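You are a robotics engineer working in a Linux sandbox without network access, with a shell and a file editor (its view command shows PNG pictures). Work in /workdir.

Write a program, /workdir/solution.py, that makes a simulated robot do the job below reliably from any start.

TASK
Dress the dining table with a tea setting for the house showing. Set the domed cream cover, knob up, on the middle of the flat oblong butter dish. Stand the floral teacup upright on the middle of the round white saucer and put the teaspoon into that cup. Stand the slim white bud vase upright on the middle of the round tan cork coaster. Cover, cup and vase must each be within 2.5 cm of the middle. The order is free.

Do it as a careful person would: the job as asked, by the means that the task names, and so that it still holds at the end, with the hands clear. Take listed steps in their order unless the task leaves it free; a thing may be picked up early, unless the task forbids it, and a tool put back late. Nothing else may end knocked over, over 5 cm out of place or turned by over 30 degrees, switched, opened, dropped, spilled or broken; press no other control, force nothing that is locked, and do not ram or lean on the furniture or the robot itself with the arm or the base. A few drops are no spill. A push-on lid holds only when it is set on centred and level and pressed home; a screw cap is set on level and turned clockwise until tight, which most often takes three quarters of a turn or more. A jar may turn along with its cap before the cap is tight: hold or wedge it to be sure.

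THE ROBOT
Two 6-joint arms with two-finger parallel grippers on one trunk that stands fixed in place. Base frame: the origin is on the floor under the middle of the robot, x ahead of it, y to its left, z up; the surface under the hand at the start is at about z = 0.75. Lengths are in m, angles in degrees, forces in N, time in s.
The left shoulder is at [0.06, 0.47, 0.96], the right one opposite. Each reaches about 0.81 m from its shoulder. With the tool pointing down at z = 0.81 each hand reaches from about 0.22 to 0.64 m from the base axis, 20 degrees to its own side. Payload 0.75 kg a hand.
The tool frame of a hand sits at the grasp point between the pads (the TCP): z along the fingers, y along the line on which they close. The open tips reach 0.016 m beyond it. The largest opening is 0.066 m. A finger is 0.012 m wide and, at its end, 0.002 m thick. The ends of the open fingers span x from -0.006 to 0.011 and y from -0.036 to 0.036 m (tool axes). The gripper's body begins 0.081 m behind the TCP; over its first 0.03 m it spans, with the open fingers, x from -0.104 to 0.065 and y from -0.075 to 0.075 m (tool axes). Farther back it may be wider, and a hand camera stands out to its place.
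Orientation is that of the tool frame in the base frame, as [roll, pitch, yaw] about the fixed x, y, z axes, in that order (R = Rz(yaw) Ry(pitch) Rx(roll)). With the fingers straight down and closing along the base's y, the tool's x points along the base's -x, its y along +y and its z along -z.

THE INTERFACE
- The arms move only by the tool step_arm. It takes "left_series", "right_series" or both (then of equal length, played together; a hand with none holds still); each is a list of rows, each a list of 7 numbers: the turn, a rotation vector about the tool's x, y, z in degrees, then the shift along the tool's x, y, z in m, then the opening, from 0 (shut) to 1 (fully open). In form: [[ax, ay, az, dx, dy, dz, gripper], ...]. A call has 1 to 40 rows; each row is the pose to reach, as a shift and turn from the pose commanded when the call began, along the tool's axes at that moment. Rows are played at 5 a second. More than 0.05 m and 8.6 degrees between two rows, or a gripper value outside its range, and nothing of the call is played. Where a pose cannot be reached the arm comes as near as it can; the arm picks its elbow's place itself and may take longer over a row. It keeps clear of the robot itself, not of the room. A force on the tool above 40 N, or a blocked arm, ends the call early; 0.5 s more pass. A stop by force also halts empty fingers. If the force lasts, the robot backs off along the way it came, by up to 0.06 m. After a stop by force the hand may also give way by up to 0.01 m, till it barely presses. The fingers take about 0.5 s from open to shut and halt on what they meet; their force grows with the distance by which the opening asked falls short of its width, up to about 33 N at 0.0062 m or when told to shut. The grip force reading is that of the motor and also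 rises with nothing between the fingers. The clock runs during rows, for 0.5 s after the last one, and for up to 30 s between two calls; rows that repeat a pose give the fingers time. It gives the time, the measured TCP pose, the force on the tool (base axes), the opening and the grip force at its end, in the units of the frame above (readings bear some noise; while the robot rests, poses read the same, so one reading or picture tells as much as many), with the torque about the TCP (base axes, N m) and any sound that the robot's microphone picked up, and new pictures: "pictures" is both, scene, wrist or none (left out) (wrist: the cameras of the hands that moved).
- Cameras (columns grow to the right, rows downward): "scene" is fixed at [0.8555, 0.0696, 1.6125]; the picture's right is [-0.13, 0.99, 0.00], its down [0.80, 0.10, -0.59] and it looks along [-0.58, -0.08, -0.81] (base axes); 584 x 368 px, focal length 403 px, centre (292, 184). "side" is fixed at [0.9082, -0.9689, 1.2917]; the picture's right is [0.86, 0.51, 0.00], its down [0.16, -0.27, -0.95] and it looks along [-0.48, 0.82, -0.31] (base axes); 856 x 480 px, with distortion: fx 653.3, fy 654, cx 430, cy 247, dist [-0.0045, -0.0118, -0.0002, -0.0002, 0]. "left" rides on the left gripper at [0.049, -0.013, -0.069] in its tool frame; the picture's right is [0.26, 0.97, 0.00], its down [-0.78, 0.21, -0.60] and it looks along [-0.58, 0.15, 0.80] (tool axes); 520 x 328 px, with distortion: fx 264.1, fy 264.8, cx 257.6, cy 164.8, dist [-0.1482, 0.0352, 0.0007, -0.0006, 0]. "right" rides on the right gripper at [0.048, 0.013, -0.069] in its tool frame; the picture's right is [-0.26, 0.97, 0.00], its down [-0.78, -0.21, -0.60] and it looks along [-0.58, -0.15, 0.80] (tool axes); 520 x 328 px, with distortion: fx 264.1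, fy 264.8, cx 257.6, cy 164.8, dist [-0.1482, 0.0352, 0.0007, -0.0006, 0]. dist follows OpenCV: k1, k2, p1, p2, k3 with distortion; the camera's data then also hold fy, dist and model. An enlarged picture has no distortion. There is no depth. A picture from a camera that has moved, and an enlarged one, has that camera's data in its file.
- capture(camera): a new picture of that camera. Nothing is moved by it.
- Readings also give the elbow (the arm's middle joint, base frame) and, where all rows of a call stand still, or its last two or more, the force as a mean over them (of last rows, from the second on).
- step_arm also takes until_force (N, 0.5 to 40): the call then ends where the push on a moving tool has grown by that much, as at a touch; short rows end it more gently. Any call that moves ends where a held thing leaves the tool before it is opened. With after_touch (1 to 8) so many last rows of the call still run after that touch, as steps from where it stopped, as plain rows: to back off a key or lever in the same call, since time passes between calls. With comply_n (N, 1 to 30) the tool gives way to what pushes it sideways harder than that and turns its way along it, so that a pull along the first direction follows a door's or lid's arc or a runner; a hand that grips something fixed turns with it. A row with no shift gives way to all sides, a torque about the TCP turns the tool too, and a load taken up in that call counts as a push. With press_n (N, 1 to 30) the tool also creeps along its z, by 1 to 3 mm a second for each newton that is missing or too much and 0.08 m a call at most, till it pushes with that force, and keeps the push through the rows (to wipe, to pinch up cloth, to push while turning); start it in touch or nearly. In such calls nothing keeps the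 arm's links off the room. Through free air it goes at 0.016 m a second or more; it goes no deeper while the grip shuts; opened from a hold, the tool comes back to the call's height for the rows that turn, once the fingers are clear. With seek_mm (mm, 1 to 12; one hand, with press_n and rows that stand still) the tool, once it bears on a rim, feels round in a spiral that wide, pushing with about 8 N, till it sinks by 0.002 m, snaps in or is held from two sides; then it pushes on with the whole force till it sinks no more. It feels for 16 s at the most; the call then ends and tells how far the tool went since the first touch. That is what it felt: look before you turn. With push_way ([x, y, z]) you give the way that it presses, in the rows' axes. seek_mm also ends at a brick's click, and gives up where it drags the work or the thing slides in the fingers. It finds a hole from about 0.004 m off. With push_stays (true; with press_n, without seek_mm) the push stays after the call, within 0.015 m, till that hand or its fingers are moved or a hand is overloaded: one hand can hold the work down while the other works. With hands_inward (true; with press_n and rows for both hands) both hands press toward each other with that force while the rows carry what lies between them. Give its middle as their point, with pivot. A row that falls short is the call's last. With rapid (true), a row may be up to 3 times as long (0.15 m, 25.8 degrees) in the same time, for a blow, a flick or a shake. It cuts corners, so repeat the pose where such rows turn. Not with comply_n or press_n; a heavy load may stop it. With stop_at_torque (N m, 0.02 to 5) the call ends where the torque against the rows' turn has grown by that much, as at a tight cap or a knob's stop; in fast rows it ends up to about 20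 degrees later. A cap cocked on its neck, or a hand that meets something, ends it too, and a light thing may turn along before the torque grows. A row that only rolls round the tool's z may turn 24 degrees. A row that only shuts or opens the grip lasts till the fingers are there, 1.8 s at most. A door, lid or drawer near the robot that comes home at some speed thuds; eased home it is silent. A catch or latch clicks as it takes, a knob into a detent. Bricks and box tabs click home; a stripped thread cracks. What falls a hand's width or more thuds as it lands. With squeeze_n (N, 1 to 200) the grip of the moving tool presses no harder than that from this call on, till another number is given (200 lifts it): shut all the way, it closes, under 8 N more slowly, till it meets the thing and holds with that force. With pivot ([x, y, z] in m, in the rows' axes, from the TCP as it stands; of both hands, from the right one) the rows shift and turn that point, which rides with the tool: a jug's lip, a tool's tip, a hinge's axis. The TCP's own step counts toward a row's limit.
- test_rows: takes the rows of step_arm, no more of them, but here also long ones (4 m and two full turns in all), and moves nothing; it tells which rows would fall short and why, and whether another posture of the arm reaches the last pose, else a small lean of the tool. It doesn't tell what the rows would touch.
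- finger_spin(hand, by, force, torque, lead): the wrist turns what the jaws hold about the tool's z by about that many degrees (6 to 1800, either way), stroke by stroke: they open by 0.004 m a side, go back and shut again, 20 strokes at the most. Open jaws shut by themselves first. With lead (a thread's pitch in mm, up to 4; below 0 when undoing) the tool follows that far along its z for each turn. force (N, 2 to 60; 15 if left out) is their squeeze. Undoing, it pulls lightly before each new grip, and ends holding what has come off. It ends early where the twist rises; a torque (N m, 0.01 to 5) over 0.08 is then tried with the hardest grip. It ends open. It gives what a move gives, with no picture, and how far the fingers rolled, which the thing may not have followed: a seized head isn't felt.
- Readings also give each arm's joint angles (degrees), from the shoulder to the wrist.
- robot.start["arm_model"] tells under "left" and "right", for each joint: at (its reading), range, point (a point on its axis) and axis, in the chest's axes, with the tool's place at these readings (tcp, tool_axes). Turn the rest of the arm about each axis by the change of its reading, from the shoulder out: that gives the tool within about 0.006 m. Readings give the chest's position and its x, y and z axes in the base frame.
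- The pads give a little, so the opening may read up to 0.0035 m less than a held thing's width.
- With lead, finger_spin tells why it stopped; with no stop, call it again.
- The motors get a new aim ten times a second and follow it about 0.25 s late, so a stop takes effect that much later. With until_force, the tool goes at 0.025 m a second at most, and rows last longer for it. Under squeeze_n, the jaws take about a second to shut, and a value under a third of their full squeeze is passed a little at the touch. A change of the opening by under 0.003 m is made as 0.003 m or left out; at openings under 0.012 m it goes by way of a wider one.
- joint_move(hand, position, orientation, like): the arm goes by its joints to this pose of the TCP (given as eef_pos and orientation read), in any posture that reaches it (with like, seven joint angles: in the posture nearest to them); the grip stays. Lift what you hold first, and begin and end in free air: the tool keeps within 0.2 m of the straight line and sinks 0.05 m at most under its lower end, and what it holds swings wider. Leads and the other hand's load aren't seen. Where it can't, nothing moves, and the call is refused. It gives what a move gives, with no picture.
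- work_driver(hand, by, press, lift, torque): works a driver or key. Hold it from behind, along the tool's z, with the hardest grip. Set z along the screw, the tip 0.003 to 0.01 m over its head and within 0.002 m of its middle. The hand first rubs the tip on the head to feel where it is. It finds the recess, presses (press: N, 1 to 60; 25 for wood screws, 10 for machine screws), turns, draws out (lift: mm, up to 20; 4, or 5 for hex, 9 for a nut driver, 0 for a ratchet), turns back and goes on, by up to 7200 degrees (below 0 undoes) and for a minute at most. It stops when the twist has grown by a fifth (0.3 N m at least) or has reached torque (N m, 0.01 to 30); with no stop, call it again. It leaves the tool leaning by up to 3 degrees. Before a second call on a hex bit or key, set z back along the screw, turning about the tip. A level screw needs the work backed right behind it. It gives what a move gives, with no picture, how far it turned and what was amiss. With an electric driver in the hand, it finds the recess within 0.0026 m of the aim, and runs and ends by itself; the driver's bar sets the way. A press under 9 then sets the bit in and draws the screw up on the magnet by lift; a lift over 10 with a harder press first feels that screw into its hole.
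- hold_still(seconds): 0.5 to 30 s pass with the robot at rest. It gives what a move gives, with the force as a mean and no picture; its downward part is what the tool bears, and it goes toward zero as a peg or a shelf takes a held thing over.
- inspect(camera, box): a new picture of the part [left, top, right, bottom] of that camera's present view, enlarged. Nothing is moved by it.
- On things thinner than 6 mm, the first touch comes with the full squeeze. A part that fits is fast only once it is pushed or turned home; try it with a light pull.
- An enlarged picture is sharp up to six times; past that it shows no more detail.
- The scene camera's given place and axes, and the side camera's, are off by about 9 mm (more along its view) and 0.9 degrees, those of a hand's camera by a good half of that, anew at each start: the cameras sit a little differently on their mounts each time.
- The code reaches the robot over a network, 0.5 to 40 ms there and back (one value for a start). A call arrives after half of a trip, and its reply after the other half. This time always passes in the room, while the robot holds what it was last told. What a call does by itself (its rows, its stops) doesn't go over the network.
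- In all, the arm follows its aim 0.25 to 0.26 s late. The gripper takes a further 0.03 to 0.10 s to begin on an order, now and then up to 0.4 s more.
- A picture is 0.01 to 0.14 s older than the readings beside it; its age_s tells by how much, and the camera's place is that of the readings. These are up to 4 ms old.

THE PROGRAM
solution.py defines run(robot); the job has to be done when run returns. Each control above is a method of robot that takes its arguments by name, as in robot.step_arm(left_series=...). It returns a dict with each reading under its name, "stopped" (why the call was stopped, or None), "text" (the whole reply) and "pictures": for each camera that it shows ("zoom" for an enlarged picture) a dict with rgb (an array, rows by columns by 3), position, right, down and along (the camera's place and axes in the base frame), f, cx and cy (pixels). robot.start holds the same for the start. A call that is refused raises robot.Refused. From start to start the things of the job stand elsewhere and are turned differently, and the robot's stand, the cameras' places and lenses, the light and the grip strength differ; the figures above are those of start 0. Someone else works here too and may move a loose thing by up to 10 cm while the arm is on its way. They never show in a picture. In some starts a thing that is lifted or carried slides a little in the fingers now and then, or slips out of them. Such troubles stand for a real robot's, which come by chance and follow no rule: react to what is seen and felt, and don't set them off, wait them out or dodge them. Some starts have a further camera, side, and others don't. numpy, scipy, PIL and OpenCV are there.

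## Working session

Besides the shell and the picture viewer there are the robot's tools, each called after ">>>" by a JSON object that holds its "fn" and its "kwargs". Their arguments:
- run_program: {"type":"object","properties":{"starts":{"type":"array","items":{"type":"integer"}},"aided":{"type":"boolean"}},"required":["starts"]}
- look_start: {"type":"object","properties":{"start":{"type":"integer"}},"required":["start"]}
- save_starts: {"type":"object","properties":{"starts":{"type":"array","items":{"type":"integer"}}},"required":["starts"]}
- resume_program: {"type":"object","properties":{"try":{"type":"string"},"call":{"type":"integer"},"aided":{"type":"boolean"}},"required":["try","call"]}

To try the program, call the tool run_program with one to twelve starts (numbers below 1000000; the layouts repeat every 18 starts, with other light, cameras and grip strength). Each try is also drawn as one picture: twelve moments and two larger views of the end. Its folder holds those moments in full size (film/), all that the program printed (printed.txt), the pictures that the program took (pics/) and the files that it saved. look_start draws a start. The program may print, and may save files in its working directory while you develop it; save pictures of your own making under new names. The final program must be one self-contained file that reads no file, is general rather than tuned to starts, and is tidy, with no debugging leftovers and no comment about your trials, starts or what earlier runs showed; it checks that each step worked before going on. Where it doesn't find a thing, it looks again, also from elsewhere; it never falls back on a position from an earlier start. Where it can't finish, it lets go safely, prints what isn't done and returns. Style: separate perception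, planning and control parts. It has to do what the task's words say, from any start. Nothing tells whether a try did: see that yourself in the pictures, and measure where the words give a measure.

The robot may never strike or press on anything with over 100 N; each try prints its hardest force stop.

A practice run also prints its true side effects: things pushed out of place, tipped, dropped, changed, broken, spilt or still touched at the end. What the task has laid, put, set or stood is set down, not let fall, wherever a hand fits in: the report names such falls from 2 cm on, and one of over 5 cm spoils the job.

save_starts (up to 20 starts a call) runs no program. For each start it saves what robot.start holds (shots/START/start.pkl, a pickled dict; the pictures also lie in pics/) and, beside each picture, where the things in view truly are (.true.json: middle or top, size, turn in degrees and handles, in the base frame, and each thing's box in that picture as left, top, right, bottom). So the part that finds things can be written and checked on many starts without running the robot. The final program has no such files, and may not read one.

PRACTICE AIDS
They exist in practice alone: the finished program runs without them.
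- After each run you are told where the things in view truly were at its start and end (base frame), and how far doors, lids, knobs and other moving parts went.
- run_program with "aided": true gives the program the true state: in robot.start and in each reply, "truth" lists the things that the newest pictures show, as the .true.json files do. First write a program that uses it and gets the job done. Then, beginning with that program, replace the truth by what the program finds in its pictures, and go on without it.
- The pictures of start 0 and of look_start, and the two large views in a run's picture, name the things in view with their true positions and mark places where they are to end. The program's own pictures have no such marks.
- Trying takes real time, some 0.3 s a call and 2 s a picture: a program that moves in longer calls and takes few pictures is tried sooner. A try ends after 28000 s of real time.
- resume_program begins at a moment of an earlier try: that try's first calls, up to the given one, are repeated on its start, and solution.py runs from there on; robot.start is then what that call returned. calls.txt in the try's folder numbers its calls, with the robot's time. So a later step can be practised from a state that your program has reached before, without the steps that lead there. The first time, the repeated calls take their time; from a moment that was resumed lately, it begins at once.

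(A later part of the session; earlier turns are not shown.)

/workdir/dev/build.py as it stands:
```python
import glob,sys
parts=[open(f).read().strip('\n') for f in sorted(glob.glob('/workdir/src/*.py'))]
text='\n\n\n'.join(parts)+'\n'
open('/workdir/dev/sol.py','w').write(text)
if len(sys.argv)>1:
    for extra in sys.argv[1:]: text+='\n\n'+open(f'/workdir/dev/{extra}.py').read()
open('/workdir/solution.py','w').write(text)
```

```bash
cd /workdir && cat src/30_kinematics.py src/35_planning.py
```

```text
# ======================================================================================
# Kinematics
# ======================================================================================

TOOL_IN_LINK = np.array([[0, 0, 1], [0, 1, 0], [-1, 0, 0]], float)
JOINT_LOW = np.radians([-150, 9, 8, -165, 12, -168])
JOINT_HIGH = np.radians([150, 150, 150, 165, 120, 168])


def about(axis, angles):
    """Rotation matrices about one axis (0, 1 or 2) for an array of angles in radians."""
    first, second = (axis + 1) % 3, (axis + 2) % 3
    matrices = np.zeros(np.shape(angles) + (3, 3))
    matrices[..., axis, axis] = 1
    matrices[..., first, first] = matrices[..., second, second] = np.cos(angles)
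    matrices[..., second, first], matrices[..., first, second] = np.sin(angles), -np.sin(angles)
    return matrices


class Arm:
    """Joints, in radians: heading, elevation, elbow bend, forearm roll, wrist pitch, tool roll."""

    def __init__(self, start, side):
        model = start["arm_model"][side]
        shoulder, elbow, wrist = (np.array(model["point"][joint]) for joint in (1, 3, 5))
        self.shoulder = np.array(start["chest position"]) + shoulder @ np.array(start["chest axes"])
        self.upper, self.fore, self.hand = length([elbow - shoulder, wrist - elbow, model["tcp"] - wrist])

    def links(self, joints):
        """The poses of upper arm, forearm and tool."""
        heading, elevation, bend, roll, pitch, twist = joints
        upper = frame(self.shoulder, about(2, heading) @ about(1, -elevation))
        fore = upper @ frame((self.upper, 0, 0), about(1, bend))
        wrist = fore @ frame((self.fore, 0, 0), about(0, roll) @ about(1, pitch) @ about(0, twist))
        return upper, fore, wrist @ frame((self.hand, 0, 0), TOOL_IN_LINK)

    def tool(self, joints):
        return self.links(joints)[2]

    def wrist_offset(self, tools):
        return tools[..., :3, 3] - self.hand * tools[..., :3, 2] - self.shoulder

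    def spare_reach(self, tools):
        return self.upper + self.fore - length(self.wrist_offset(tools))

    def joints(self, tools):
        """The joints, elbow up, for one tool pose or an array of them."""
        x, y, z = np.moveaxis(self.wrist_offset(tools), -1, 0)
        cosine = (x * x + y * y + z * z - self.upper ** 2 - self.fore ** 2) / (2 * self.upper * self.fore)
        heading, bend = np.arctan2(y, x), np.arccos(np.clip(cosine, -1, 1))
        elevation = np.arctan2(z, np.hypot(x, y)) + np.arctan2(self.fore * np.sin(bend),
                                                               self.upper + self.fore * np.cos(bend))
        wrist = about(1, elevation - bend) @ about(2, -heading) @ tools[..., :3, :3] @ TOOL_IN_LINK.T
        return np.stack([heading, elevation, bend, np.arctan2(wrist[..., 1, 0], -wrist[..., 2, 0]),
                         np.arccos(np.clip(wrist[..., 0, 0], -1, 1)),
                         np.arctan2(wrist[..., 0, 1], wrist[..., 0, 2])], -1)
# ======================================================================================
# Planning
# ======================================================================================

OPENINGS = {"cover": 0.052, "vase": 0.066, "cup": 0.036, "spoon": 0.032}    # of the fingers on the way in and out
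# Things are carried low, so that one that slips comes to no harm, yet so that it would drop clear of the fingers.
CARRY_HEIGHTS = {"cover": 0.025, "vase": 0.04, "cup": 0.03, "spoon": 0.02}  # of the lowest point over the table
RISES = (0, 0.012, 0.025, 0.045, 0.075, 0.11, 0.15)                         # by which they may pass over others
OVER_CUP = 0.095
HOVER_Z = TABLE_Z + 0.185              # a hand whose lowest point is here passes over everything
MARGINS = (0.025, 0.012)               # kept from other things; the first that gives a plan is taken
# Settings of the planner, tried in this order.
EFFORTS = ((15, 15, False), (7, 15, False), (7, 12, False), (7, 7, False), (7, 7, True), (3, 3, True))
TOLERANCE = 0.018                      # from the middle: what the task allows, less the error of the measurement
NEAR = 0.055                           # the length of the last, straight part of the way to a grasp


def tool_at(point, depth, azimuth, tilt, roll=0):
    """A tool that leans from the vertical and has the point between its pads, at the depth along its z."""
    rotation = turn("yxz", (180 - tilt, roll, azimuth))
    return frame(point - rotation @ (PAD_X, 0, depth), rotation)


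def rim_grasp(bearing, side, tilt):
    """One finger in the cup and one outside, leaning so that the inner one lies along the wall."""
    return tool_at(turn("z", bearing) @ (0.0412, 0, 0.046), 0.014, bearing + 90 * side, tilt, 10 * side)


def stem_grasps(point, tilts, rolls):
    """The fingertips on either side of a point of the spoon's stem and a little below it, whichever face is up."""
    grasps = []
    for rest, azimuth, tilt, roll in itertools.product(RESTS["spoon"], (0, 180), tilts, rolls):
        x, y, z = carry(rest, point)
        tips = (x, y, max(z - 0.007, 0.005 * np.sin(np.radians(abs(tilt)))))
        grasps.append(inverse(rest) @ tool_at(tips, TIP_Z, azimuth, tilt, roll))
    return grasps


def axis_grasps(height, tilts):
    return [tool_at((0, 0, height), 0.005, azimuth, tilt) for azimuth in range(0, 360, 15) for tilt in tilts]


# Tool poses in the frame of each thing. The awkward ones are for things that have fallen or lie far out.
GRASPS = {
    "cover": axis_grasps(0.067, (0, 15, 30, 40, 50, 57)),
    "vase": axis_grasps(0.126, (0, 15, 30, 45, 60)),
    "cup": [rim_grasp(bearing, side, tilt)
            for bearing in range(60, 301, 15) for side in (1, -1) for tilt in (-15, 0, 15, 30)],
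    "spoon": stem_grasps((-0.030, 0, 0.004), range(-30, 41, 10), [0]),
}
AWKWARD_GRASPS = {
    "cover": [],
    "vase": axis_grasps(0.065, (-135, -115, -90, -65, 50, 65, 90, 115, 135)),
    "cup": [rim_grasp(bearing, side, 42) for bearing in range(60, 301, 15) for side in (1, -1)],
    "spoon": stem_grasps((-0.030, 0, 0.004), range(-45, 46, 15), (-25, -13, 0, 13, 25)) +
             stem_grasps((-0.052, 0, 0.001), (-25, 0, 25), (-15, 0, 15)) +
             stem_grasps((0.005, 0, 0.010), (-25, 0, 25), (-15, 0, 15)),
}


def seats(name, poses):
    """The poses in which a thing is where the task wants it; a handle counts a little toward its middle."""
    base = poses[BASES[name]]
    if name == "spoon":
        return np.array([base @ spoon_in_cup(azimuth, roll) for azimuth in range(0, 360, 15) for roll in (0, 180)])
    yaws = yaw_of(base) + np.arange(0, 360, SHAPES[name].period if name == "cover" else 15)
    return np.array([standing(*base[:2, 3], yaw, TABLE_Z + FLOORS[BASES[name]]) @ frame(-0.25 * SHAPES[name].middle)
                     for yaw in yaws])


def is_stopover(name, goal):
    """Seats lie higher than the bare table."""
    return lowest(name, goal) < TABLE_Z + 0.003


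def backed_off(tool, distance):
    """The tool drawn back, halfway between its own axis and straight up."""
    way = UP - tool[:3, 2]
    return shifted(tool, distance * way / length(way))


def within_reach(hand, tool):
    """The pose, drawn toward the shoulder at its height if it is too far for the arm."""
    for _ in range(12):
        if hand.joints_for(tool)[0][2] > np.radians(32) and hand.arm.spare_reach(tool) > 0:
            break
        inward = -hand.arm.wrist_offset(tool) * (1, 1, 0)
        tool = shifted(tool, 0.008 * inward / length(inward))
    return tool


def bottom(bodies):
    return min(carry(pose, solid.corners)[:, 2].min() for solid, pose in bodies)


def room_below(tool, opening, poses):
    """How far the fingers are over the table, or over a flat thing."""
    points = np.vstack([carry(tool @ finger, FINGER_TIP.skin) for finger in finger_poses(opening)])
    return (points[:, 2] - floor_under(points, poses, 0.003)).min()


def hover_over(hand, tool):
    """A pose over everything, from which the hand's camera has the grasp in view."""
    near = backed_off(tool, NEAR)
    rise = max(0.0, HOVER_Z - bottom(gripper(near, FULL_OPENING)))
    way = -tool[:3, 2] * (1, 1, 0) + max(-tool[2, 2], 0.7) * UP
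    return within_reach(hand, shifted(near, rise * way / way[2]))


def raised(hand, tool, name, grip, height):
    return within_reach(hand, shifted(tool, (TABLE_Z + height - lowest(name, tool @ grip)) * UP))


def least_height(name, pose, poses):
    """The height at which a thing is carried here if nothing is in its way; a spoon comes out of the cup."""
    over_cup = name == "spoon" and "cup" in poses and length((carry(pose, SPOON_BOWL) - poses["cup"][:3, 3])[:2]) < 0.04
    return OVER_CUP if over_cup else CARRY_HEIGHTS[name]


def strain(hand, tools, reserve):
    """How awkward the tool poses are; infinite where the arm has less than the reserve, in degrees, left.

    A nearly straight elbow counts most: there the joints' friction reads as a force that stops the arm.
    """
    joints, within = hand.joints_for(tools)
    _, elevation, bend, roll, pitch, twist = np.moveaxis(np.degrees(joints), -1, 0)
    tilt = np.degrees(np.arccos(np.clip(-tools[..., 2, 2], -1, 1)))
    cost = (tilt / 35) ** 2 + (np.maximum(50 - bend, 0) / 13) ** 2 + (np.maximum(35 - pitch, 0) / 12) ** 2
    cost += (np.maximum(38 - bend, 0) / 3) ** 2 + (roll / 100) ** 2 + (twist / 150) ** 4
    spare = (joints > JOINT_LOW + np.radians(reserve) * np.array([1, 0.3, 2, 1, 0.5, 1])).all(-1)
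    return np.where(within & spare & (joints < JOINT_HIGH - np.radians(reserve)).all(-1), cost, np.inf)


def repeats(hand, tools):
    """How often the hand has already tried to grasp at about these tool poses."""
    return sum((length(tools[:, :3, 3] - tried[:3, 3]) < 0.015) &
               (np.sum(tools[:, :3, :3] * tried[:3, :3], (1, 2)) > 1 + 2 * np.cos(np.radians(20)))
               for tried in hand.tried)


class Room:
    """The things that a hand and its load must keep clear of."""

    def __init__(self, poses, without=()):
        self.points = np.vstack([np.zeros((0, 3))] + [carry(pose, SHAPES[name].skin)
                                                      for name, pose in poses.items() if name not in without])

    def clears(self, bodies, margin):
        return all(solid.gap(carry(inverse(pose), self.points), margin) >= margin for solid, pose in bodies)


class Planner:
    """Plans among the things as they rest now, or as they would if some were moved.

    take_reserve, put_reserve: the degrees that the joints keep from their limits at either end of a transfer.
    awkward: whether the awkward grasps may be used.
    """

    def __init__(self, scene, take_reserve=2, put_reserve=2, awkward=True, moved=None):
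        self.scene, self.take_reserve, self.put_reserve, self.awkward = scene, take_reserve, put_reserve, awkward
        self.poses = {**scene.poses, **(moved or {})}

    def room_around(self, name):
        return Room(self.poses, [name, *riders(name, self.poses)])

    def hand_fits(self, hand, name, pose, grasp, margin):
        """Whether the open hand can come to and go from a grasp of the thing at this pose."""
        others = Room({**self.poses, **placed(name, pose, riders(name, self.poses))}, [name, *FLOORS])
        itself, tool = Room({name: pose}), pose @ grasp
        near = backed_off(tool, NEAR)
        tools = [tool, backed_off(tool, NEAR / 2), near] + line(near, hover_over(hand, tool))[1::2]
        joints, within = hand.joints_for(tools)
        if not within.all() or abs(np.diff(joints, axis=0)).max() > 0.6:
            return False
        if room_below(tool, OPENINGS[name], self.poses) < -0.003:
            return False
        for step, at in zip(tools, joints):
            body = [(solid, step) for solid in HAND_BODY + [HAND_CAMERA]] + [(ARM_LINK, hand.arm.links(at)[1])]
            if not (bottom(body) > TABLE_Z + 0.025 and others.clears(body, margin) and itself.clears(body, 0.007)
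                    and others.clears(fingers(step, OPENINGS[name]), 0.3 * margin)):
                return False
        return True

    def free_height(self, hand, name, grip, tool, room, margin):
        """The least height at which the hand can hold the thing over this place."""
        for height in least_height(name, tool @ grip, self.poses) + np.array(RISES):
            there = raised(hand, tool, name, grip, height)
            if room.clears(bodies_of(name, there @ grip) + gripper(there, 0.03), margin):
                return height
        return np.inf

    def carry_paths(self, hand, name, grip, start, end, margin):
        """Paths of the tool that carry a thing from start to just over end, rising only where they must."""
        def reachable(tools):
            joints, within = hand.joints_for(tools)
            return within.all() and abs(np.diff(joints, axis=0)).max() < 0.6

        room = self.room_around(name)
        sideways = np.cross(UP, end[:3, 3] - start[:3, 3]) / max(apart(start, end), 1e-6)
        for bow, turns in itertools.product((0, 0.05, -0.05, 0.1, -0.1), (0, 1, -1)):
            course = [start] + line(start, end, turns)
            steps = np.arange(len(course))
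            course = [shifted(tool, bow * sideways * np.sin(np.pi * step / steps[-1]))
                      for step, tool in zip(steps, course)]
            if not reachable([raised(hand, tool, name, grip, 0.06) for tool in course]):
                continue
            needs = np.array([self.free_height(hand, name, grip, tool, room,
                                               min(margin, 0.004 + 0.15 * min(apart(tool, start), apart(tool, end))))
                              for tool in course])
            needs[-1] = max(needs[-1], lowest(name, end @ grip) - TABLE_Z + 0.025)
            if np.isfinite(needs).all():
                heights = (needs - 0.015 * np.maximum(abs(steps[:, None] - steps) - 1, 0)).max(1)
                path = [raised(hand, tool, name, grip, height) for tool, height in zip(course, heights)]
                path = line(start, path[0]) + path[1:]
                if reachable(path):
                    yield path

    def risk(self, name, poses):
        """What a slip may do on the way through the poses: more from high up, onto a dish or near the table's edge."""
        total = 0.0
        for pose in poses:
            corners = carry(pose, SHAPES[name].corners)
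            total += corners[:, 2].min() - TABLE_Z + 2 * (floor_under(corners, self.poses).max() - TABLE_Z)
            total += max(0.0, 0.05 - inset(carry(pose, SHAPES[name].weight), self.scene.table_points))
        return total

    def safest_path(self, hand, goal):
        """The path with the least risk that takes the held thing to just over the goal, else one over everything."""
        name, grip, end = hand.held, hand.grip, goal @ inverse(hand.grip)
        for margin in MARGINS:
            paths = list(self.carry_paths(hand, name, grip, hand.pose, end, margin))
            if paths:
                return min(paths, key=lambda path: self.risk(name, path @ grip))
        first, last = (raised(hand, tool, name, grip, HOVER_Z - TABLE_Z) for tool in (hand.pose, end))
        return line(hand.pose, first) + line(first, last)

    def transfer(self, name, start, goals, grasps):
        """The easiest way to take a thing from start to one of the goals: hand, grasp and goal.

        grasps maps each hand to the grasps that it may use. start is None for a thing that is held.
        """
        options, tall = [], Room(self.poses, [name, *riders(name, self.poses), *FLOORS, BASES[name]])
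        goals = goals[[tall.clears(bodies_of(name, goal), 0.003) for goal in goals]]
        for hand, choice in grasps.items():
            costs = strain(hand, goals[:, None] @ choice, self.put_reserve)
            if start is not None:
                costs = costs + strain(hand, start @ choice, self.take_reserve) + 1.5 * repeats(hand, start @ choice)
            facing = (hand.pose if start is None else start @ choice)[..., :3, 1]
            costs = costs + 0.2 * (1 - np.sum((goals[:, None] @ choice)[..., :3, 1] * facing, -1))
            options += [(costs[goal, grasp], hand, grasp, goal) for goal, grasp in np.argwhere(np.isfinite(costs))]
        options.sort(key=lambda option: option[0])
        for margin, worse_by in zip(MARGINS, (2, 10 if self.awkward else 4)):
            takes, paths_tried = {}, 0
            for _, hand, index, goal in [option for option in options if option[0] < options[0][0] + worse_by]:
                grasp, goal = grasps[hand][index], goals[goal]
                if (hand, index) not in takes:
                    takes[hand, index] = start is None or self.hand_fits(hand, name, start, grasp, margin)
                if takes[hand, index] and self.hand_fits(hand, name, goal, grasp, margin):
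                    tool = hand.pose if start is None else start @ grasp
                    if any(self.carry_paths(hand, name, inverse(grasp), tool, goal @ grasp, margin)):
                        return hand, grasp, goal
                    paths_tried += 1
                    if paths_tried > 5:
                        break
        return None

    def all_grasps(self, name):
        grasps = np.array(GRASPS[name] + AWKWARD_GRASPS[name] * self.awkward)
        return {hand: grasps for hand in self.scene.hands.values()}

    def possible_grasps(self, name):
        """The grasps with which each hand can take the thing where it rests."""
        pose = self.poses[name]
        reachable = {hand: choice[np.isfinite(strain(hand, pose @ choice, self.take_reserve))]
                     for hand, choice in self.all_grasps(name).items()}
        return {hand: choice[[self.hand_fits(hand, name, pose, grasp, MARGINS[-1]) for grasp in choice]]
                for hand, choice in reachable.items()}

    def has_room(self, name, place, margin):
        """Whether the thing, with all that is under and over it, is clear of the others."""
        return (inset(self.room_around(name).points, carry(place, SHAPES[name].corners)) < -margin).all()

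    def places(self, name, pose):
        """Poses all over the table: the right way up and, if the thing is not, also as it lies."""
        spots = grid(np.arange(0.2, 0.8, 0.025), np.arange(-0.5, 0.5, 0.025))
        spots = spots[inset(spots, self.scene.table_points) > 0.6 * SHAPES[name].radius]
        turns = [(yaw, RESTS[name][0]) for yaw in range(0, SHAPES[name].period or 1, 30)]
        turns += [(yaw, rest) for yaw in range(0, 360, 30) for rest in RESTS[name][1:] if tilt_of(pose) > 45]
        return np.reshape([standing(x, y, yaw) @ rest for x, y in spots for yaw, rest in turns], (-1, 4, 4))

    def stopovers(self, name, start, grasps, places):
        """Those of the places that are free and from which a hand can take the thing to its seat, the best first."""
        def costs(hand, choice, at_other_end):
            useful = np.isfinite(at_other_end)
            both = strain(hand, places[:, None] @ choice[useful], self.put_reserve) + at_other_end[useful]
            return both.min(1, initial=np.inf)

        goals, any_grasp = seats(name, self.poses), self.all_grasps(name)
        there = [costs(hand, choice, np.zeros(1) if start is None else strain(hand, start @ choice, self.take_reserve))
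                 for hand, choice in grasps.items()]
        onward = [costs(hand, choice, strain(hand, goals[:, None] @ choice, self.put_reserve).min(0))
                  for hand, choice in any_grasp.items()]
        total = np.min(there, 0) + np.min(onward, 0)
        order = [index for index in np.argsort(total) if np.isfinite(total[index])]
        for margin in MARGINS:
            free = (places[index] for index in order if self.has_room(name, places[index], margin))
            for place in itertools.islice(free, 0, 30, 3):
                if self.transfer(name, place, goals, any_grasp):
                    yield place

    def to_stopover(self, name, start, grasps, places):
        legs = (self.transfer(name, start, place[None], grasps)
                for place in self.stopovers(name, start, grasps, places))
        return next(filter(None, legs), None)

    def plan(self, name):
        """A transfer of a resting thing to its seat, or else to a stopover."""
        start = self.poses[name]
        return (self.transfer(name, start, seats(name, self.poses), self.all_grasps(name)) or
                self.to_stopover(name, start, self.possible_grasps(name), self.places(name, start)))

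    def goal_of_held(self, hand, intended):
        """Where the held thing is to go: to the stopover that was intended, if it was one and is still free."""
        name, grasps = hand.held, {hand: inverse(hand.grip)[None]}
        stopover = is_stopover(name, intended) and self.has_room(name, intended, 0.005)
        leg = self.transfer(name, None, intended[None], grasps) if stopover else None
        if not leg and BASES[name] in self.poses:
            leg = (self.transfer(name, None, seats(name, self.poses), grasps) or
                   self.to_stopover(name, None, grasps, self.places(name, hand.pose @ hand.grip)))
        return leg[2] if leg else None

    def aside(self, name, spot, distance):
        """A transfer that takes a thing at least this far from a spot."""
        places = self.places(name, self.poses[name])
        places = places[length(places[:, :2, 3] - spot[:2, 3]) > distance]
        return self.to_stopover(name, self.poses[name], self.possible_grasps(name), places)


def is_done(name, poses):
    if name not in poses or BASES[name] not in poses:
        return False
    pose, base = poses[name], poses[BASES[name]]
    if name == "spoon":
        return in_cup(pose, poses)
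    askew = name == "cover" and abs(wrapped(yaw_of(pose) - yaw_of(base), 180)) > 15
    off = max(apart(pose, base), apart(pose @ frame(SHAPES[name].middle), base))
    return off < TOLERANCE and tilt_of(pose) < 8 and not askew


class Agenda:
    """Chooses the next step: a thing with the hand, grasp and goal for it."""

    def __init__(self, scene):
        self.scene, self.order = scene, list(BASES)
        self.tries, self.rooms_made = dict.fromkeys(BASES, 0), dict.fromkeys(BASES, 0)

    def open_steps(self):
        """The things that are not in place; those that were often tried come last."""
        names = [name for name in self.order if not is_done(name, self.scene.poses)]
        return sorted(names, key=lambda name: self.tries[name] // 3)

    def advance(self):
        """A step that brings a thing to its place, or nearer to it."""
        for name, effort in itertools.product(self.open_steps(), EFFORTS):
            plan = {name, BASES[name]} <= set(self.scene.poses) and Planner(self.scene, *effort).plan(name)
            if plan:
                self.tries[name] += 1
                return name, *plan
        return None

    def make_room(self):
        """A step that takes away what blocks a thing, or may hide one that was dropped. That thing then goes first."""
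        poses, dropped = self.scene.poses, self.scene.dropped
        for name in self.open_steps():
            spot = poses.get(name, dropped.get(name))
            if spot is None or self.rooms_made[name] >= (2 if name in poses else 1):
                continue
            near = [other for other in BASES if other in poses and BASES[other] in poses and other != name
                    and not SHAPES[other].flat and apart(poses[other], spot) < SHAPES[other].radius + 0.1]
            near.sort(key=lambda other: apart(poses[other], spot))
            for other, effort, distance in itertools.product(near, (EFFORTS[0], EFFORTS[-1]), (0.2, 0.14)):
                plan = Planner(self.scene, *effort).aside(other, spot, distance)
                if plan and (name not in poses or BASES[name] not in poses or
                             Planner(self.scene, *EFFORTS[-1], moved={other: plan[2]}).plan(name)):
                    self.order.sort(key=lambda first: first != name)
                    self.tries[name], self.rooms_made[name] = 0, self.rooms_made[name] + 1
                    return other, *plan
        return None
```

```bash
cd /workdir && cat src/40_control.py src/50_task.py; cat dev/x_debug.py; cat dev/t_looks.py
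```

```text
# ======================================================================================
# Control
# ======================================================================================

FRICTION = np.radians([0.12, 0.85, 0.35, 0.15, 0.3, 0.15])   # the lead that keeps each joint moving
ROW_SHIFT, ROW_TURN = 0.028, np.radians(6.0)                 # the most that a row moves at full pace
SQUEEZE = 30
HELD_WIDTHS = {"cover": (0.008, 0.030), "vase": (0.018, 0.061), "cup": (0.0012, 0.009), "spoon": (0.0012, 0.013)}


class Setback(Exception):
    """A step did not go as planned."""


class Hand:
    """One arm with its gripper and camera.

    Its true pose is that of the joint readings plus errors: six joint offsets and a twist for the rest.
    A Kalman filter learns them from the pictures.
    """

    def __init__(self, robot, side):
        self.robot, self.side, self.arm = robot, side, Arm(robot.start, side)
        self.errors = np.zeros(12)
        self.covariance = np.diag(np.r_[np.radians([2, 2, 3, 3, 3, 4]), spread((0.008, 0.008, 0.004), 0.5)] ** 2)
        self.sag, self.friction = np.zeros(6), FRICTION.copy()
        self.opening, self.held, self.grip = FULL_OPENING, None, None
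        self.tried = []        # the poses at which it has set out to grasp
        self._read(robot.start)
        self.command = self.arm.tool(self.joints)
        picture = robot.start["pictures"].get(side) or robot.capture(camera=side)["pictures"][side]
        self.mount = true_mount(picture, inverse(self.command) @ camera_pose(picture), self.width)

    def _read(self, reply):
        reading = frame(reply[self.side + "_eef_pos"], turn("xyz", reply[self.side + "_orientation"]))
        self.joints, self.width = self.arm.joints(reading), reply[self.side + "_gripper_width"]

    # ---- where it truly is

    def pose_at(self, joints):
        return nudged(self.arm.tool(joints + self.errors[:6]), self.errors[6:])

    @property
    def pose(self):
        return self.pose_at(self.joints)

    def joints_for(self, poses):
        """The joint readings at which the tool truly is at these poses, and whether it can get there."""
        tools = np.array(poses)
        tools[..., :3, 3] -= self.errors[6:9]
        tools[..., :3, :3] = cv2.Rodrigues(-self.errors[9:])[0] @ tools[..., :3, :3]
        joints = self.arm.joints(tools) - self.errors[:6]
        within = (joints > JOINT_LOW).all(-1) & (joints < JOINT_HIGH).all(-1)
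        return joints, within & (self.arm.spare_reach(tools) > 0.001)

    def bodies(self):
        upper, fore, _ = self.arm.links(self.joints + self.errors[:6])
        return gripper(self.pose, self.width) + [(ARM_LINK, upper), (ARM_LINK, fore)]

    def _sensitivity(self):
        columns = [difference(self.pose_at(self.joints + step), self.pose) / 1e-4 for step in 1e-4 * np.eye(6)]
        return np.c_[np.transpose(columns), np.eye(6)]

    def belief(self):
        sensitivity = self._sensitivity()
        return Belief(self.pose, sensitivity @ self.covariance @ sensitivity.T)

    def learn(self, belief):
        """Take over what a fit has made of this hand's belief."""
        gain = self.covariance @ self._sensitivity().T @ belief.weight
        self.errors += gain @ difference(belief.pose, belief.prior)
        self.errors[6:] += difference(belief.pose, self.pose)
        self.covariance -= gain @ (np.linalg.inv(belief.weight) - belief.covariance) @ gain.T
        self.forget(0.1)

    def forget(self, amount):
        """The errors change with posture and load; an amount of 1 stands for a long move."""
        self.covariance[6:, 6:] += amount * np.diag(spread(0.003, 0.8) ** 2)

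    # ---- moves

    def _play(self, aims, **options):
        """Command the joint values, one row each."""
        for first in range(0, len(aims), 40):
            tools = [self.arm.tool(aim) for aim in aims[first:first + 40]]
            steps = [inverse(self.command) @ tool for tool in tools]
            rows = [[*Rotation.from_matrix(step[:3, :3]).as_rotvec(degrees=True), *step[:3, 3],
                     self.opening / FULL_OPENING] for step in steps]
            try:
                reply = self.robot.step_arm(**{self.side + "_series": np.array(rows).tolist()}, **options)
            except self.robot.Refused as refusal:
                raise Setback(f"the {self.side} arm refused a move: {refusal}") from refusal
            self._read(reply)
            self.command = tools[-1]
            if reply["stopped"]:   # the arm now holds itself where it is; in doubt, aim a little high
                self.command, self.sag = self.arm.tool(self.joints), FRICTION * (0, 1, 0, 0, 0, 0)
                raise Setback(f"the {self.side} arm stopped: {reply['stopped']}")

    def _follow(self, path, pace, touching=False):
        """Ease along a path of joint readings, leading each joint by its friction, and learn how it lags."""
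        path = np.vstack([self.joints, path])
        tools = [self.arm.tool(joints) for joints in path]
        steps = np.array([difference(after, before) for before, after in zip(tools, tools[1:])])
        effort = np.cumsum(np.r_[0, np.maximum(length(steps[:, :3]) / ROW_SHIFT, length(steps[:, 3:]) / ROW_TURN)])
        time = np.linspace(0, 1, int(1.3 * effort[-1] / pace) + 3)
        eased = effort[-1] * (time - 0.3 * np.sin(2 * np.pi * time) / (2 * np.pi))
        course = np.transpose([np.interp(eased, effort, values) for values in path.T])
        aims, way = [], np.zeros(6)
        for before, after in zip(course, course[1:]):
            way = np.clip(way + np.clip((after - before) / np.radians(0.15), -1, 1), -1, 1)
            aims.append(after + self.sag + self.friction * way)
        aims += [aims[-1], course[-1] + self.sag]
        self._play(np.maximum(aims, JOINT_LOW - np.radians([5, 0, 5, 5, 5, 5])))
        self.forget(effort[-1] / 15)
        if not touching:
            lag = np.clip(course[-1] - self.joints, -0.03, 0.03)
            self.sag = np.clip(self.sag + 0.65 * lag, -0.1, 0.1)
            self.friction = np.clip(self.friction + 0.2 * lag * way, 0.5 * FRICTION, 2 * FRICTION)

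    def swing(self, pose):
        """Go to the pose by the joints' shortest way."""
        joints = np.clip(self.joints_for(pose)[0], JOINT_LOW, JOINT_HIGH)
        self._follow(np.linspace(self.joints, joints, 20)[1:], 1.0)

    def go(self, poses, pace, touching=False):
        """Go through the poses, as near to each as the joints allow."""
        joints = np.unwrap(np.vstack([self.joints, self.joints_for(poses)[0]]), axis=0)[1:]
        self._follow(np.clip(joints, JOINT_LOW, JOINT_HIGH), pace, touching)

    def reach(self, pose, pace=0.5, tolerance=0.0012):
        """Go straight to the pose, and correct till the hand is there."""
        for _ in range(5):
            miss = difference(pose, self.pose)
            if length(miss[:3]) < tolerance and length(miss[3:]) < 10 * tolerance:
                return
            self.go(line(self.pose, pose), pace)
        if length(difference(pose, self.pose)[:3]) > tolerance + 0.004:
            raise Setback(f"the {self.side} hand does not get where it is sent")

    def open(self, opening):
        self.opening = opening
        self._play([self.joints + self.sag] * 3)

    def shut(self):
        self.opening = 0.0
        self._play([self.joints + self.sag] * 7, squeeze_n=SQUEEZE)

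    def feels(self, name):
        """Whether the shut fingers are as far apart as this thing keeps them."""
        least, most = HELD_WIDTHS[name]
        return least < self.width < most
# ======================================================================================
# The task
# ======================================================================================

STEPS = {"cover": "set the cover on the butter dish", "cup": "stand the cup on the saucer",
         "spoon": "put the spoon into the cup", "vase": "stand the vase on the coaster"}
ROUNDS = 20              # of looking at the table and moving one thing
CARRY_TRIES = 4
# Where the left hand waits and looks from (x, y, z, azimuth); the right one mirrors it.
VIEWPOINTS = [(0.30, 0.46, 1.08, -72), (0.28, 0.20, 1.08, -15), (0.50, 0.30, 1.08, -90), (0.30, 0.40, 1.08, -20)]


def disturbed(before, now):
    """Whether any thing has gone, or is so far from where it was that a plan no longer holds."""
    changes = [difference(now[name], before[name]) for name in before if name in now]
    return len(changes) < len(before) or any(length(change[:3]) > 0.015 or length(change[3:]) > 0.25
                                             for change in changes)


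def withdraw(hand, viewpoint=0):
    """Rise clear of the things with empty fingers, and go to a viewpoint."""
    if hand.opening == 0:
        hand.open(min(hand.width + 0.03, FULL_OPENING))
    if bottom(gripper(hand.pose, hand.width)) < HOVER_Z - 0.02:
        near = within_reach(hand, backed_off(hand.pose, NEAR))
        hand.go(line(hand.pose, near) + line(near, hover_over(hand, hand.pose)), 0.6)
    x, y, z, azimuth = VIEWPOINTS[viewpoint % len(VIEWPOINTS)]
    mirror = 1 if hand.side == "left" else -1
    place = tool_at((x, mirror * y, z), 0, mirror * azimuth, 5)
    if length(difference(place, hand.pose)[:3]) > 0.05 or hand.opening < FULL_OPENING:
        hand.opening = FULL_OPENING
        hand.swing(place)


def pick_up(scene, hand, name, grasp):
    """Close in on a thing, looking at each stage, and grip it."""
    planned = dict(scene.poses)

    def target():
        if not scene.look(hand, name):
            scene.refute(name)
        if disturbed(planned, scene.poses):
            raise Setback(f"the table has changed on the way to the {name}")
        return scene.poses[name] @ grasp

    hand.tried.append(planned[name] @ grasp)
    hand.opening = OPENINGS[name]
    hand.swing(hover_over(hand, planned[name] @ grasp))
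    hand.reach(backed_off(target(), NEAR), 0.6, 0.003)
    flat = SHAPES[name].flat
    hand.reach(shifted(target(), 0.006 * flat * UP), 0.3)
    tool = target()
    hand.reach(shifted(tool, 0.004 * flat * UP), 0.2)
    if flat:   # the fingertips go down to what it lies on
        room = min(room_below(tool, opening, scene.poses) for opening in (0.01, hand.opening))
        drop = np.clip(room, 0, 0.012) + 0.0035
        hand.go(line(hand.pose, shifted(tool, -drop * UP)), 0.1, touching=True)
    hand.shut()
    if not hand.feels(name):
        raise Setback(f"the fingers missed the {name}")
    scene.picked_up(hand, name)
    hand.forget(0.5)


def lift(scene, hand):
    name, pose = hand.held, hand.pose @ hand.grip
    height = least_height(name, pose, scene.poses)
    height += floor_under(carry(pose, SHAPES[name].corners), scene.poses).max() - TABLE_Z
    if lowest(name, pose) < TABLE_Z + height - 0.005:
        hand.reach(raised(hand, hand.pose, name, hand.grip, height), 0.3, 0.008)


def check_hold(scene, hand, point=None):
    if not (hand.feels(hand.held) and scene.look(hand, hand.held, point)):
        raise Setback(f"the {hand.held} is not in the fingers as it was")


def bring(scene, hand, intended):
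    """Carry the held thing till it is just over its seat, or over a stopover; gives that goal."""
    name, planned, planner = hand.held, dict(scene.poses), Planner(scene)
    goal = planner.goal_of_held(hand, intended)
    if goal is None:
        raise Setback(f"there is no way to carry the {name}")

    def checked(goal):
        check_hold(scene, hand, goal[:3, 3])
        if disturbed(planned, scene.poses):
            raise Setback(f"the table has changed on the way with the {name}")
        if is_stopover(name, goal):
            return goal
        return min(seats(name, scene.poses), key=lambda seat: length(difference(seat, goal)))

    hand.go(planner.safest_path(hand, goal), 0.6)
    goal = checked(goal)
    hand.reach(shifted(goal, 0.015 * UP) @ inverse(hand.grip), 0.3, 0.002)
    return checked(goal)


def set_down(scene, hand, goal):
    """Lower the held thing till it rests at the goal, let go and see where it is."""
    name = hand.held
    hand.reach(shifted(goal, 0.004 * UP) @ inverse(hand.grip), 0.2)
    hand.go(line(hand.pose, shifted(goal, -0.002 * UP) @ inverse(hand.grip)), 0.1, touching=True)
    let_go(scene, hand)
    scene.look(hand, name, goal[:3, 3])


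def let_go(scene, hand):
    opening = OPENINGS[hand.held]
    scene.released(hand)
    hand.open(opening)
    hand.forget(0.5)


def put_back(scene, hand):
    """Take the held thing to where it came from, and set it down as it hangs."""
    name = hand.held
    hand.go(Planner(scene).safest_path(hand, scene.last_seen[name]), 0.6)
    corners = carry(hand.pose @ hand.grip, SHAPES[name].corners)
    drop = (corners[:, 2] - floor_under(corners, scene.poses)).min() + 0.002
    hand.go(line(hand.pose, shifted(hand.pose, -drop * UP)), 0.2, touching=True)


def deliver(scene, hand, intended):
    """Set the held thing down at its goal or, failing that, where it came from. The hand ends empty."""
    name = hand.held
    for attempt in range(CARRY_TRIES + 1):
        try:
            if attempt == CARRY_TRIES:
                put_back(scene, hand)
                break
            lift(scene, hand)
            check_hold(scene, hand)
            return set_down(scene, hand, bring(scene, hand, intended))
        except Setback as setback:
            print(setback)
        if not hand.held:
            return
        hand.shut()
        if not hand.feels(name):
            scene.lost(hand)
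            raise Setback(f"the {name} has slipped from the fingers")
    let_go(scene, hand)


def run(robot):
    hands = {side: Hand(robot, side) for side in HANDS}
    scene = Scene(robot, hands)
    agenda, fruitless = Agenda(scene), 0
    for rounds_left in range(ROUNDS, -1, -1):
        try:
            for hand in hands.values():
                withdraw(hand, fruitless)
            scene.survey()
            if not agenda.open_steps() or fruitless == len(VIEWPOINTS) or not rounds_left:
                break
            step = agenda.advance() or (agenda.make_room() if fruitless else None)
            fruitless = 0 if step else fruitless + 1
            if step:
                name, hand, grasp, goal = step
                for other in hands.values():
                    withdraw(other)
                pick_up(scene, hand, name, grasp)
                deliver(scene, hand, goal)
        except Setback as setback:
            print(setback)
    for name, step in STEPS.items():
        print(("done: " if is_done(name, scene.poses) else "NOT done: ") + step)
# ---------------------------------------------------------------- debug wrappers (dev only)
import time as _time, pickle as _pickle, traceback as _tb
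_NAMES={'butter dish lid':'cover','floral teacup':'cup','teaspoon':'spoon','bud vase':'vase','coaster':'coaster','gold-rimmed saucer':'saucer','butter dish':'dish'}
_log=open('log.txt','w'); _S={'n':0,'truth':{},'t':0,'calls':0}
np.set_printoptions(suppress=True,precision=1,linewidth=220)
def _p(*a): print(f"[{_S['calls']} {_S['t']:.0f}s]",*a,file=_log,flush=True)
_print=print
class _Robot:
    def __init__(s,r): s._r=r; s.start=r.start; s.Refused=r.Refused; s._take(r.start)
    def _take(s,rep):
        _S['t']=rep.get('time',_S['t'])
        for o in rep.get('truth') or []:
            if o['name'] in _NAMES and 'centre' in o: 
                k=_NAMES[o['name']]; old=_S['truth'].get(k); _S['truth'][k]=o
                if old and k not in _S.get('busy',()) and length(np.subtract(old['centre'],o['centre']))>0.004: _p('MOVED',k,old['centre'],'->',o['centre'],'yaw',old.get('yaw'),o.get('yaw'),'tilt',o.get('tilt'))
        if rep.get('stopped'): _p('STOPPED',rep['stopped'],'|',rep['text'][:300].replace('\n',' '))
        for l in rep.get('text','').split('\n'):
            if any(w in l.lower() for w in ('sound','heard','thud','short')): _p('TEXT',l[:200])
    def __getattr__(s,k):
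        f=getattr(s._r,k)
        def g(**kw):
            rep=f(**kw); _S['calls']+=1; s._take(rep)
            if _S.get('rec') is not None and k in ('capture','inspect'): _S['rec'].append((k,kw,_pack(list(rep['pictures'].values())[0])))
            return rep
        return g
def _draw(view,poses):
    im=np.ascontiguousarray((255*(np.clip(view.image,0,255)/255)**0.8).astype(np.uint8))
    for name in poses:
        o=seen_outline(view,name,poses,90)
        for p in view.pixels(carry(poses[name],o.points)):
            x,y=np.round(p).astype(int)
            if 0<=x<im.shape[1] and 0<=y<im.shape[0]: im[y:y+2,x:x+2]=(255,0,0)
    return cv2.resize(im,(600,368))
_MID={'cover':(0,0,.0372),'cup':(.0143,0,.033),'vase':(0,0,.075),'spoon':(0,0,.0068),'dish':(0,0,.0075),'saucer':(0,0,.0078),'coaster':(0,0,.003)}
_commit=Scene.commit
def _c(self,views,poses):
    before={s:h.pose for s,h in self.hands.items()}; grips={s:h.grip for s,h in self.hands.items()}
    _commit(self,views,poses); _S['n']+=1; n=_S['n']
    cv2.imwrite(f'look{n:02d}.jpg',np.hstack([_draw(v,poses) for v in views[:3]])[...,::-1])
    _S['busy']=[h.held for h in self.hands.values()]
    _p(f'LOOK {n}',' '.join(f"{name[:3]}:"+'/'.join(('%d'%(e*100) if s>0.15 else '-') for s,e in [evidence(v,name,poses) for v in views]) for name in poses))
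    for v in views:
        if v.camera in self.hands:
            h=self.hands[v.camera]; sc=[1e3,1e3,1e3,57,57,57]
            _p('   ',v.camera,'corr',difference(h.pose,before[v.camera])*sc,f'w {h.width*1e3:.1f}',*(['grip',difference(h.grip,grips[v.camera])[3:]*57,(carry(h.grip,_MID[h.held])-carry(grips[v.camera],_MID[h.held]))*1e3,f'tilt {tilt_of(poses[h.held]):.1f}'] if h.held else []))
    if _S['truth']:
        e={k:(carry(poses[k],_MID[k])-_S['truth'][k]['centre'])*1e3 for k in poses if k in _S['truth']}
        g=np.median(list(e.values()),0)*[1,1,0]
        _p('    err',g,' '.join(f"{k[:3]}{x-g}"+(f"t{_S['truth'][k].get('tilt')}" if _S['truth'][k].get('tilt') else '') for k,x in e.items() if length(x-g)>3 or _S['truth'][k].get('tilt')))
Scene.commit=_c
def _wrap(f,show):
    def g(*a,**k):
        t=_time.process_time()
        try: r=f(*a,**k)
        except Setback as e: _p('SETBACK in',f.__name__,e); raise
        if f.__name__!='check_hold': _p(f.__name__,show(r,*a),f'cpu {_time.process_time()-t:.1f}')
        return r
    return g
Scene.find=_wrap(Scene.find,lambda r,s,v,n,sp,*a:f'{n} spots {len(sp)} -> {None if r[0] is None else np.round(r[0][:3,3]*1e3)} {r[1]:.2f}')
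_show=lambda r,s,n,*a:f'{n if isinstance(n,str) else n.held} '+('none' if not r else f'{r[0].side} goal {np.round(r[2][:3,3]*1e3)} tilt {180-tilt_of(r[2]@r[1]):.0f} q {np.degrees(r[0].joints_for(r[2]@r[1])[0]).round()}')
Planner.plan=_wrap(Planner.plan,_show); Planner.aside=_wrap(Planner.aside,_show)
Planner.safest_path=_wrap(Planner.safest_path,lambda r,s,h,g:'heights '+' '.join('%d'%round((lowest(h.held,T@h.grip)-TABLE_Z)*100) for T in r))
Hand.reach=_wrap(Hand.reach,lambda r,h,T,*a:f'miss {difference(T,h.pose)*[1e3,1e3,1e3,57,57,57]}')
Hand.shut=_wrap(Hand.shut,lambda r,h:f'width {h.width*1e3:.1f} z {h.pose[2,3]*1e3:.1f} tips {room_below(h.pose,h.width,{})*1e3:.1f} sag {np.degrees(h.sag)}')
Hand.open=_wrap(Hand.open,lambda r,h,o:f'width {h.width*1e3:.1f} z {h.pose[2,3]*1e3:.1f}')
for _n in ('pick_up','deliver','set_down','bring','put_back','check_hold'): globals()[_n]=_wrap(globals()[_n],lambda r,*a:'ok')
def _pack(p): return {**{k:v for k,v in p.items() if k!='rgb'},'png':cv2.imencode('.png',np.ascontiguousarray(p['rgb']))[1]}
_vinit=View.__init__
def _vi(self,picture,*a): _vinit(self,picture,*a); self.picture=picture
View.__init__=_vi
def _state(sc):
    d={k:v for k,v in sc.__dict__.items() if k not in ('robot','hands','fixed','lenses','overview','before_spoon')}
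    d['fixed']={k:(b.pose,b.prior,b.doubt) for k,b in sc.fixed.items()}
    d['lenses']={k:{**p,'rgb':p['rgb'].shape} for k,p in sc.lenses.items()}
    d['hands']={s:{k:v for k,v in h.__dict__.items() if k not in ('robot','arm')} for s,h in sc.hands.items()}
    d['start']={k:v for k,v in sc.robot.start.items() if k in ('arm_model','chest position','chest axes')}
    o=sc.overview
    d['overview']=None if o is None else (_pack(o.picture),o.carrier.pose,o.change is not None)
    d['before_spoon']=None if sc.before_spoon is None else cv2.imencode('.png',np.clip(sc.before_spoon+0.5,0,255).astype(np.uint8))[1]
    return _pickle.dumps(d)
def _record(f):
    def g(self,*a):
        st=_state(self); _S['rec']=[]
        r=f(self,*a)
        _pickle.dump(dict(kind=f.__name__,args=[x.side if isinstance(x,Hand) else x for x in a],state=st,calls=_S['rec'],truth=dict(_S['truth']),result=r),open(f"state{_S['n']:02d}.pkl",'wb')); _S['rec']=None
        return r
    return g
Scene.look=_record(Scene.look); Scene.survey=_record(Scene.survey)
_run=run
def run(robot):
    try: _run(_Robot(robot))
    except Exception: _p(_tb.format_exc()); raise
    _print('end:',' '.join(f"{k} {apart(frame(_S['truth'][k]['centre'])@frame(rotation=turn('z',_S['truth'][k]['yaw']))@frame(np.negative(_MID[k])),frame(_S['truth'][b]['centre']))*1e3:.0f}" for k,b in BASES.items() if k in _S['truth'] and b in _S['truth']))
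    _print('looks',_S['n'],'cpu',round(_time.process_time()))
"""t_looks.py tag kind runs... : replay recorded looks; kind = held | free | survey"""
from again import *
from multiprocessing import Pool
def one(p):
    try:
        sc,d,args=load(p); kind='survey' if not args else 'held' if args[0].held else 'free'
        if kind!=KIND: return None
        t=time.process_time(); r=getattr(sc,d['kind'])(*args); e=errors(sc.fitted,d['truth']); n=args[1] if args else None
        tilt={k:tilt_of(sc.fitted[k])-d['truth'][k].get('tilt',0) for k in e}
        return dict(p=p[5:-4].replace('/state',':'),n=n,r=r,e=e,tilt=tilt,t=time.process_time()-t,missing=[k for k in SHAPES if k not in sc.fitted],rep=report(sc,d))
    except Exception as x:
        import traceback; return dict(p=p,n='ERR',rep=traceback.format_exc()[-300:])
if __name__=='__main__':
    tag,KIND=sys.argv[1:3]; files=sorted(f for r in sys.argv[3:] for f in glob.glob(f'runs/{r}*/state*.pkl'))
    with Pool(2) as pool: R=[r for r in pool.map(one,files,4) if r]
    pickle.dump(R,open(f'/tmp/looks_{KIND}_{tag}.pkl','wb'))
    for r in R:
        if r['n']=='ERR': print(r['p'],r['rep'])
    R=[r for r in R if r['n']!='ERR']
    for n in (BASES if KIND!='survey' else SHAPES):
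        S=[r for r in R if (r['n']==n or KIND=='survey') and n in r['e']]; E=np.array([length(r['e'][n]) for r in S]); T=np.abs([r['tilt'][n] for r in S])
        print(n,len(S),'err med/90/max',np.percentile(E,(50,90,100)),'>6:',(E>6).sum(),'tilt',np.percentile(T,(50,90,100)),'false',sum(not r['r'] for r in S),f"cpu {np.mean([r['t'] for r in S]):.1f}",[f"{S[i]['p'][2:].replace('_start','/')}={E[i]:.0f}" for i in np.argsort(-E)[:6] if E[i]>6])
    if KIND=='survey': print('missing',[(r['p'],r['missing']) for r in R if r['missing']])
    else: print('false:',[r['p'][2:].replace('_start','/') for r in R if not r['r']])
```

```bash
cd /workdir && export OMP_NUM_THREADS=1 && python3 dev/build.py x_debug && cd /workdir && time (PYTHONPATH=dev python3 dev/t_looks.py v1 free 014 017; PYTHONPATH=dev python3 dev/t_looks.py v1 survey 014 017)
```

```text
Traceback (most recent call last):
  File "/workdir/dev/t_looks.py", line 2, in <module>
    from again import *
  File "/workdir/dev/again.py", line 2, in <module>
    from util import *
  File "/workdir/dev/util.py", line 2, in <module>
    from sol import *
  File "/workdir/dev/sol.py", line 13, in <module>
    import cv2
ModuleNotFoundError: No module named 'cv2'
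Traceback (most recent call last):
  File "/workdir/dev/t_looks.py", line 2, in <module>
    from again import *
  File "/workdir/dev/again.py", line 2, in <module>
    from util import *
  File "/workdir/dev/util.py", line 2, in <module>
    from sol import *
  File "/workdir/dev/sol.py", line 13, in <module>
    import cv2
ModuleNotFoundError: No module named 'cv2'

real	0m0.101s
user	0m0.089s
sys	0m0.011s
```

```bash
cd /workdir && cat dev/again.py dev/show.py; ls runs | tail -30; ls /tmp/looks_*
```

```text
"""Replay a recorded look or survey with the present code."""
from util import *
import sol,glob,re,os
np.set_printoptions(suppress=True,precision=1,linewidth=220)
MID={'cover':(0,0,.0372),'cup':(.0143,0,.033),'vase':(0,0,.075),'spoon':(0,0,.0068),'dish':(0,0,.0075),'saucer':(0,0,.0078),'coaster':(0,0,.003)}
def unpack(p): return {**p,'rgb':cv2.imdecode(p['png'],1)}
class Robot:
    def __init__(s,d,start): s.calls,s.start,s.made=d['calls'],start,0
    def capture(s,camera):
        for k,kw,p in s.calls:
            if k=='capture' and kw['camera']==camera: return {'pictures':{camera:unpack(p)}}
        raise KeyError(camera)
    def inspect(s,camera,box):
        box=np.array(box,float); zs=[(abs(np.array(kw['box'])-box).max(),p) for k,kw,p in s.calls if k=='inspect']
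        best=min(zs,key=lambda z:z[0],default=None)
        if best and best[0]<0.25*(box[3]-box[1]): return {'pictures':{'zoom':unpack(best[1])}}
        s.made+=1
        try: p=s.capture(camera)['pictures'][camera]
        except KeyError: return {'pictures':{'zoom':unpack(best[1])}}
        k=p['rgb'].shape[0]/(box[3]-box[1]); l,t,r,b=box.astype(int)
        return {'pictures':{'zoom':{**p,'rgb':cv2.resize(p['rgb'][t:b,l:r],None,fx=k,fy=k,interpolation=cv2.INTER_CUBIC),'f':p['f']*k,'cx':(p['cx']-l)*k,'cy':(p['cy']-t)*k}}}
def load(path):
    d=pickle.load(open(path,'rb')); st=pickle.loads(d['state']); r=Robot(d,st.pop('start'))
    hands={}
    for side,v in st.pop('hands').items():
        h=hands[side]=Hand.__new__(Hand); h.__dict__.update(v); h.robot,h.arm=r,Arm(r.start,side)
    r.start['pictures']={k:{**p,'rgb':np.zeros(p['rgb'],np.uint8)} for k,p in st.pop('lenses').items()}
    sc=Scene(r,hands)
    for k,(pose,prior,doubt) in st.pop('fixed').items(): sc.fixed[k]=Belief(prior,doubt); sc.fixed[k].pose=pose
    o,b=st.pop('overview'),st.pop('before_spoon'); sc.__dict__.update(st)
    if b is not None: sc.before_spoon=cv2.imdecode(b,1).astype(np.float32)
    if o:
        sc.overview=View(unpack(o[0]),Belief(o[1])); sc.overview.camera='scene'
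        if o[2]: sc.overview.change=sc.overview.contrast_with(sc.before_spoon)
    commit=sc.commit
    def c(views,poses): sc.views,sc.fitted=views,poses; commit(views,poses)
    sc.commit=c
    args=[hands[d['args'][0]]]+d['args'][1:] if d['args'] else []
    return sc,d,args
def again(path):
    sc,d,args=load(path); sc.result=getattr(sc,d['kind'])(*args); return sc,d,args
def errors(poses,truth):
    e={k:(carry(poses[k],MID[k])-truth[k]['centre'])*1e3 for k in poses if k in truth}
    g=np.median(list(e.values()),0)*[1,1,0]
    return {k:x-g for k,x in e.items()}
def report(sc,d):
    s=' '.join(f"{n[:3]}:"+'/'.join(('%d'%(e*100) if s>0.15 else '-') for s,e in [evidence(v,n,sc.fitted) for v in sc.views]) for n in sc.fitted)
    return s+' | '+' '.join(f"{k[:3]}{x} t{tilt_of(sc.fitted[k]):.0f}/{d['truth'][k].get('tilt',0)}" for k,x in errors(sc.fitted,d['truth']).items() if length(x)>3)
if __name__=='__main__':
    for p in sys.argv[1:]:
        t=time.process_time(); sc,d,args=again(p); print(p,d['kind'],d['args'][:2],'was',d['result'],'now',sc.result,report(sc,d),f'{time.process_time()-t:.1f}s')
    montage([draw(v,sc.fitted) for v in sc.views],2,'/tmp/again.png')
from again import *
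ims=[]
for a in sys.argv[1:]:
    run,n=a.split(':'); r,s=run.split('/'); p=glob.glob(f'runs/*{r}_start{s}/state{n}.pkl')[-1]
    sc,d,args=again(p); print(a,sc.result,report(sc,d),d['truth'][args[1]].get('tilt') if args else '')
    for v in sc.views[:2]:
        im=draw(v,sc.fitted)
        if v.camera=='scene' and v.focal<500 and args and args[1] in sc.fitted:
            x,y=v.pixels(sc.fitted[args[1]][:3,3]); im=np.array(Image.fromarray(draw(v,sc.fitted,3)).crop((3*x-300,3*y-184,3*x+300,3*y+184)))
        ims.append(im)
montage(ims,2,'/tmp/m.png',(600,368))
011_start17
011_start25
011_start27
011_start28
012_start0
012_start1
012_start2
012_start4
013_start10
013_start11
013_start3
013_start5
014_start11
014_start13
014_start16
014_start27
014_start28
014_start29
014_start30
014_start31
015_start13
015_start15
015_start31
016_start31
017_start31
017_start33
017_start35
017_start43
017_start45
017_start47
/tmp/looks_free_base.pkl
/tmp/looks_held_base.pkl
/tmp/looks_held_v1.pkl
```

```bash
cd /workdir && export OMP_NUM_THREADS=1 && time (python3 dev/t_looks.py v1 free 014 017; python3 dev/t_looks.py v1 survey 014 017)
```

```text
cover 100 err med/90/max [ 1.2  4.5 10.7] >6: 3 tilt [0.  0.3 5.6] false 0 cpu 0.8 ['7/43:24=11', '4/31:20=7', '4/31:19=6']
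cup 65 err med/90/max [ 1.3  3.1 11.2] >6: 1 tilt [0.  0.5 1.6] false 0 cpu 0.6 ['7/47:11=11']
spoon 63 err med/90/max [ 1.7  7.6 13.8] >6: 7 tilt [ 0. 13. 18.] false 0 cpu 1.1 ['7/31:26=14', '7/31:27=14', '7/31:28=12', '4/11:22=10', '4/11:21=9', '4/11:23=8']
vase 56 err med/90/max [0.9 2.7 4.4] >6: 0 tilt [0.  0.2 0.7] false 0 cpu 0.5 []
false: ['7/33:44']
dish 91 err med/90/max [0.9 2.  2.8] >6: 0 tilt [0. 0. 0.] false 91 cpu 8.2 []
saucer 93 err med/90/max [1.4 2.  2.7] >6: 0 tilt [0. 0. 0.] false 93 cpu 8.7 []
coaster 93 err med/90/max [0.9 2.5 3.9] >6: 0 tilt [0. 0. 0.] false 93 cpu 8.7 []
cover 93 err med/90/max [0.9 5.3 7.9] >6: 6 tilt [0.2 3.1 5. ] false 93 cpu 8.7 ['4/31:53=8', '4/31:61=7', '4/31:45=7', '7/31:41=7', '4/31:32=6', '7/31:22=6']
vase 93 err med/90/max [1.  2.7 4.1] >6: 0 tilt [0.  0.2 1.2] false 93 cpu 8.7 []
cup 93 err med/90/max [1.1 2.5 5.4] >6: 0 tilt [0.  1.  1.2] false 93 cpu 8.7 []
spoon 93 err med/90/max [  1.8   7.3 132.5] >6: 15 tilt [  0.    6.  126.3] false 93 cpu 8.7 ['7/33:43=132', '7/31:25=13', '4/16:33=11', '7/43:49=10', '4/27:38=9', '4/31:61=9']
missing []
real	8m56.754s
user	17m39.213s
sys	0m2.803s
```

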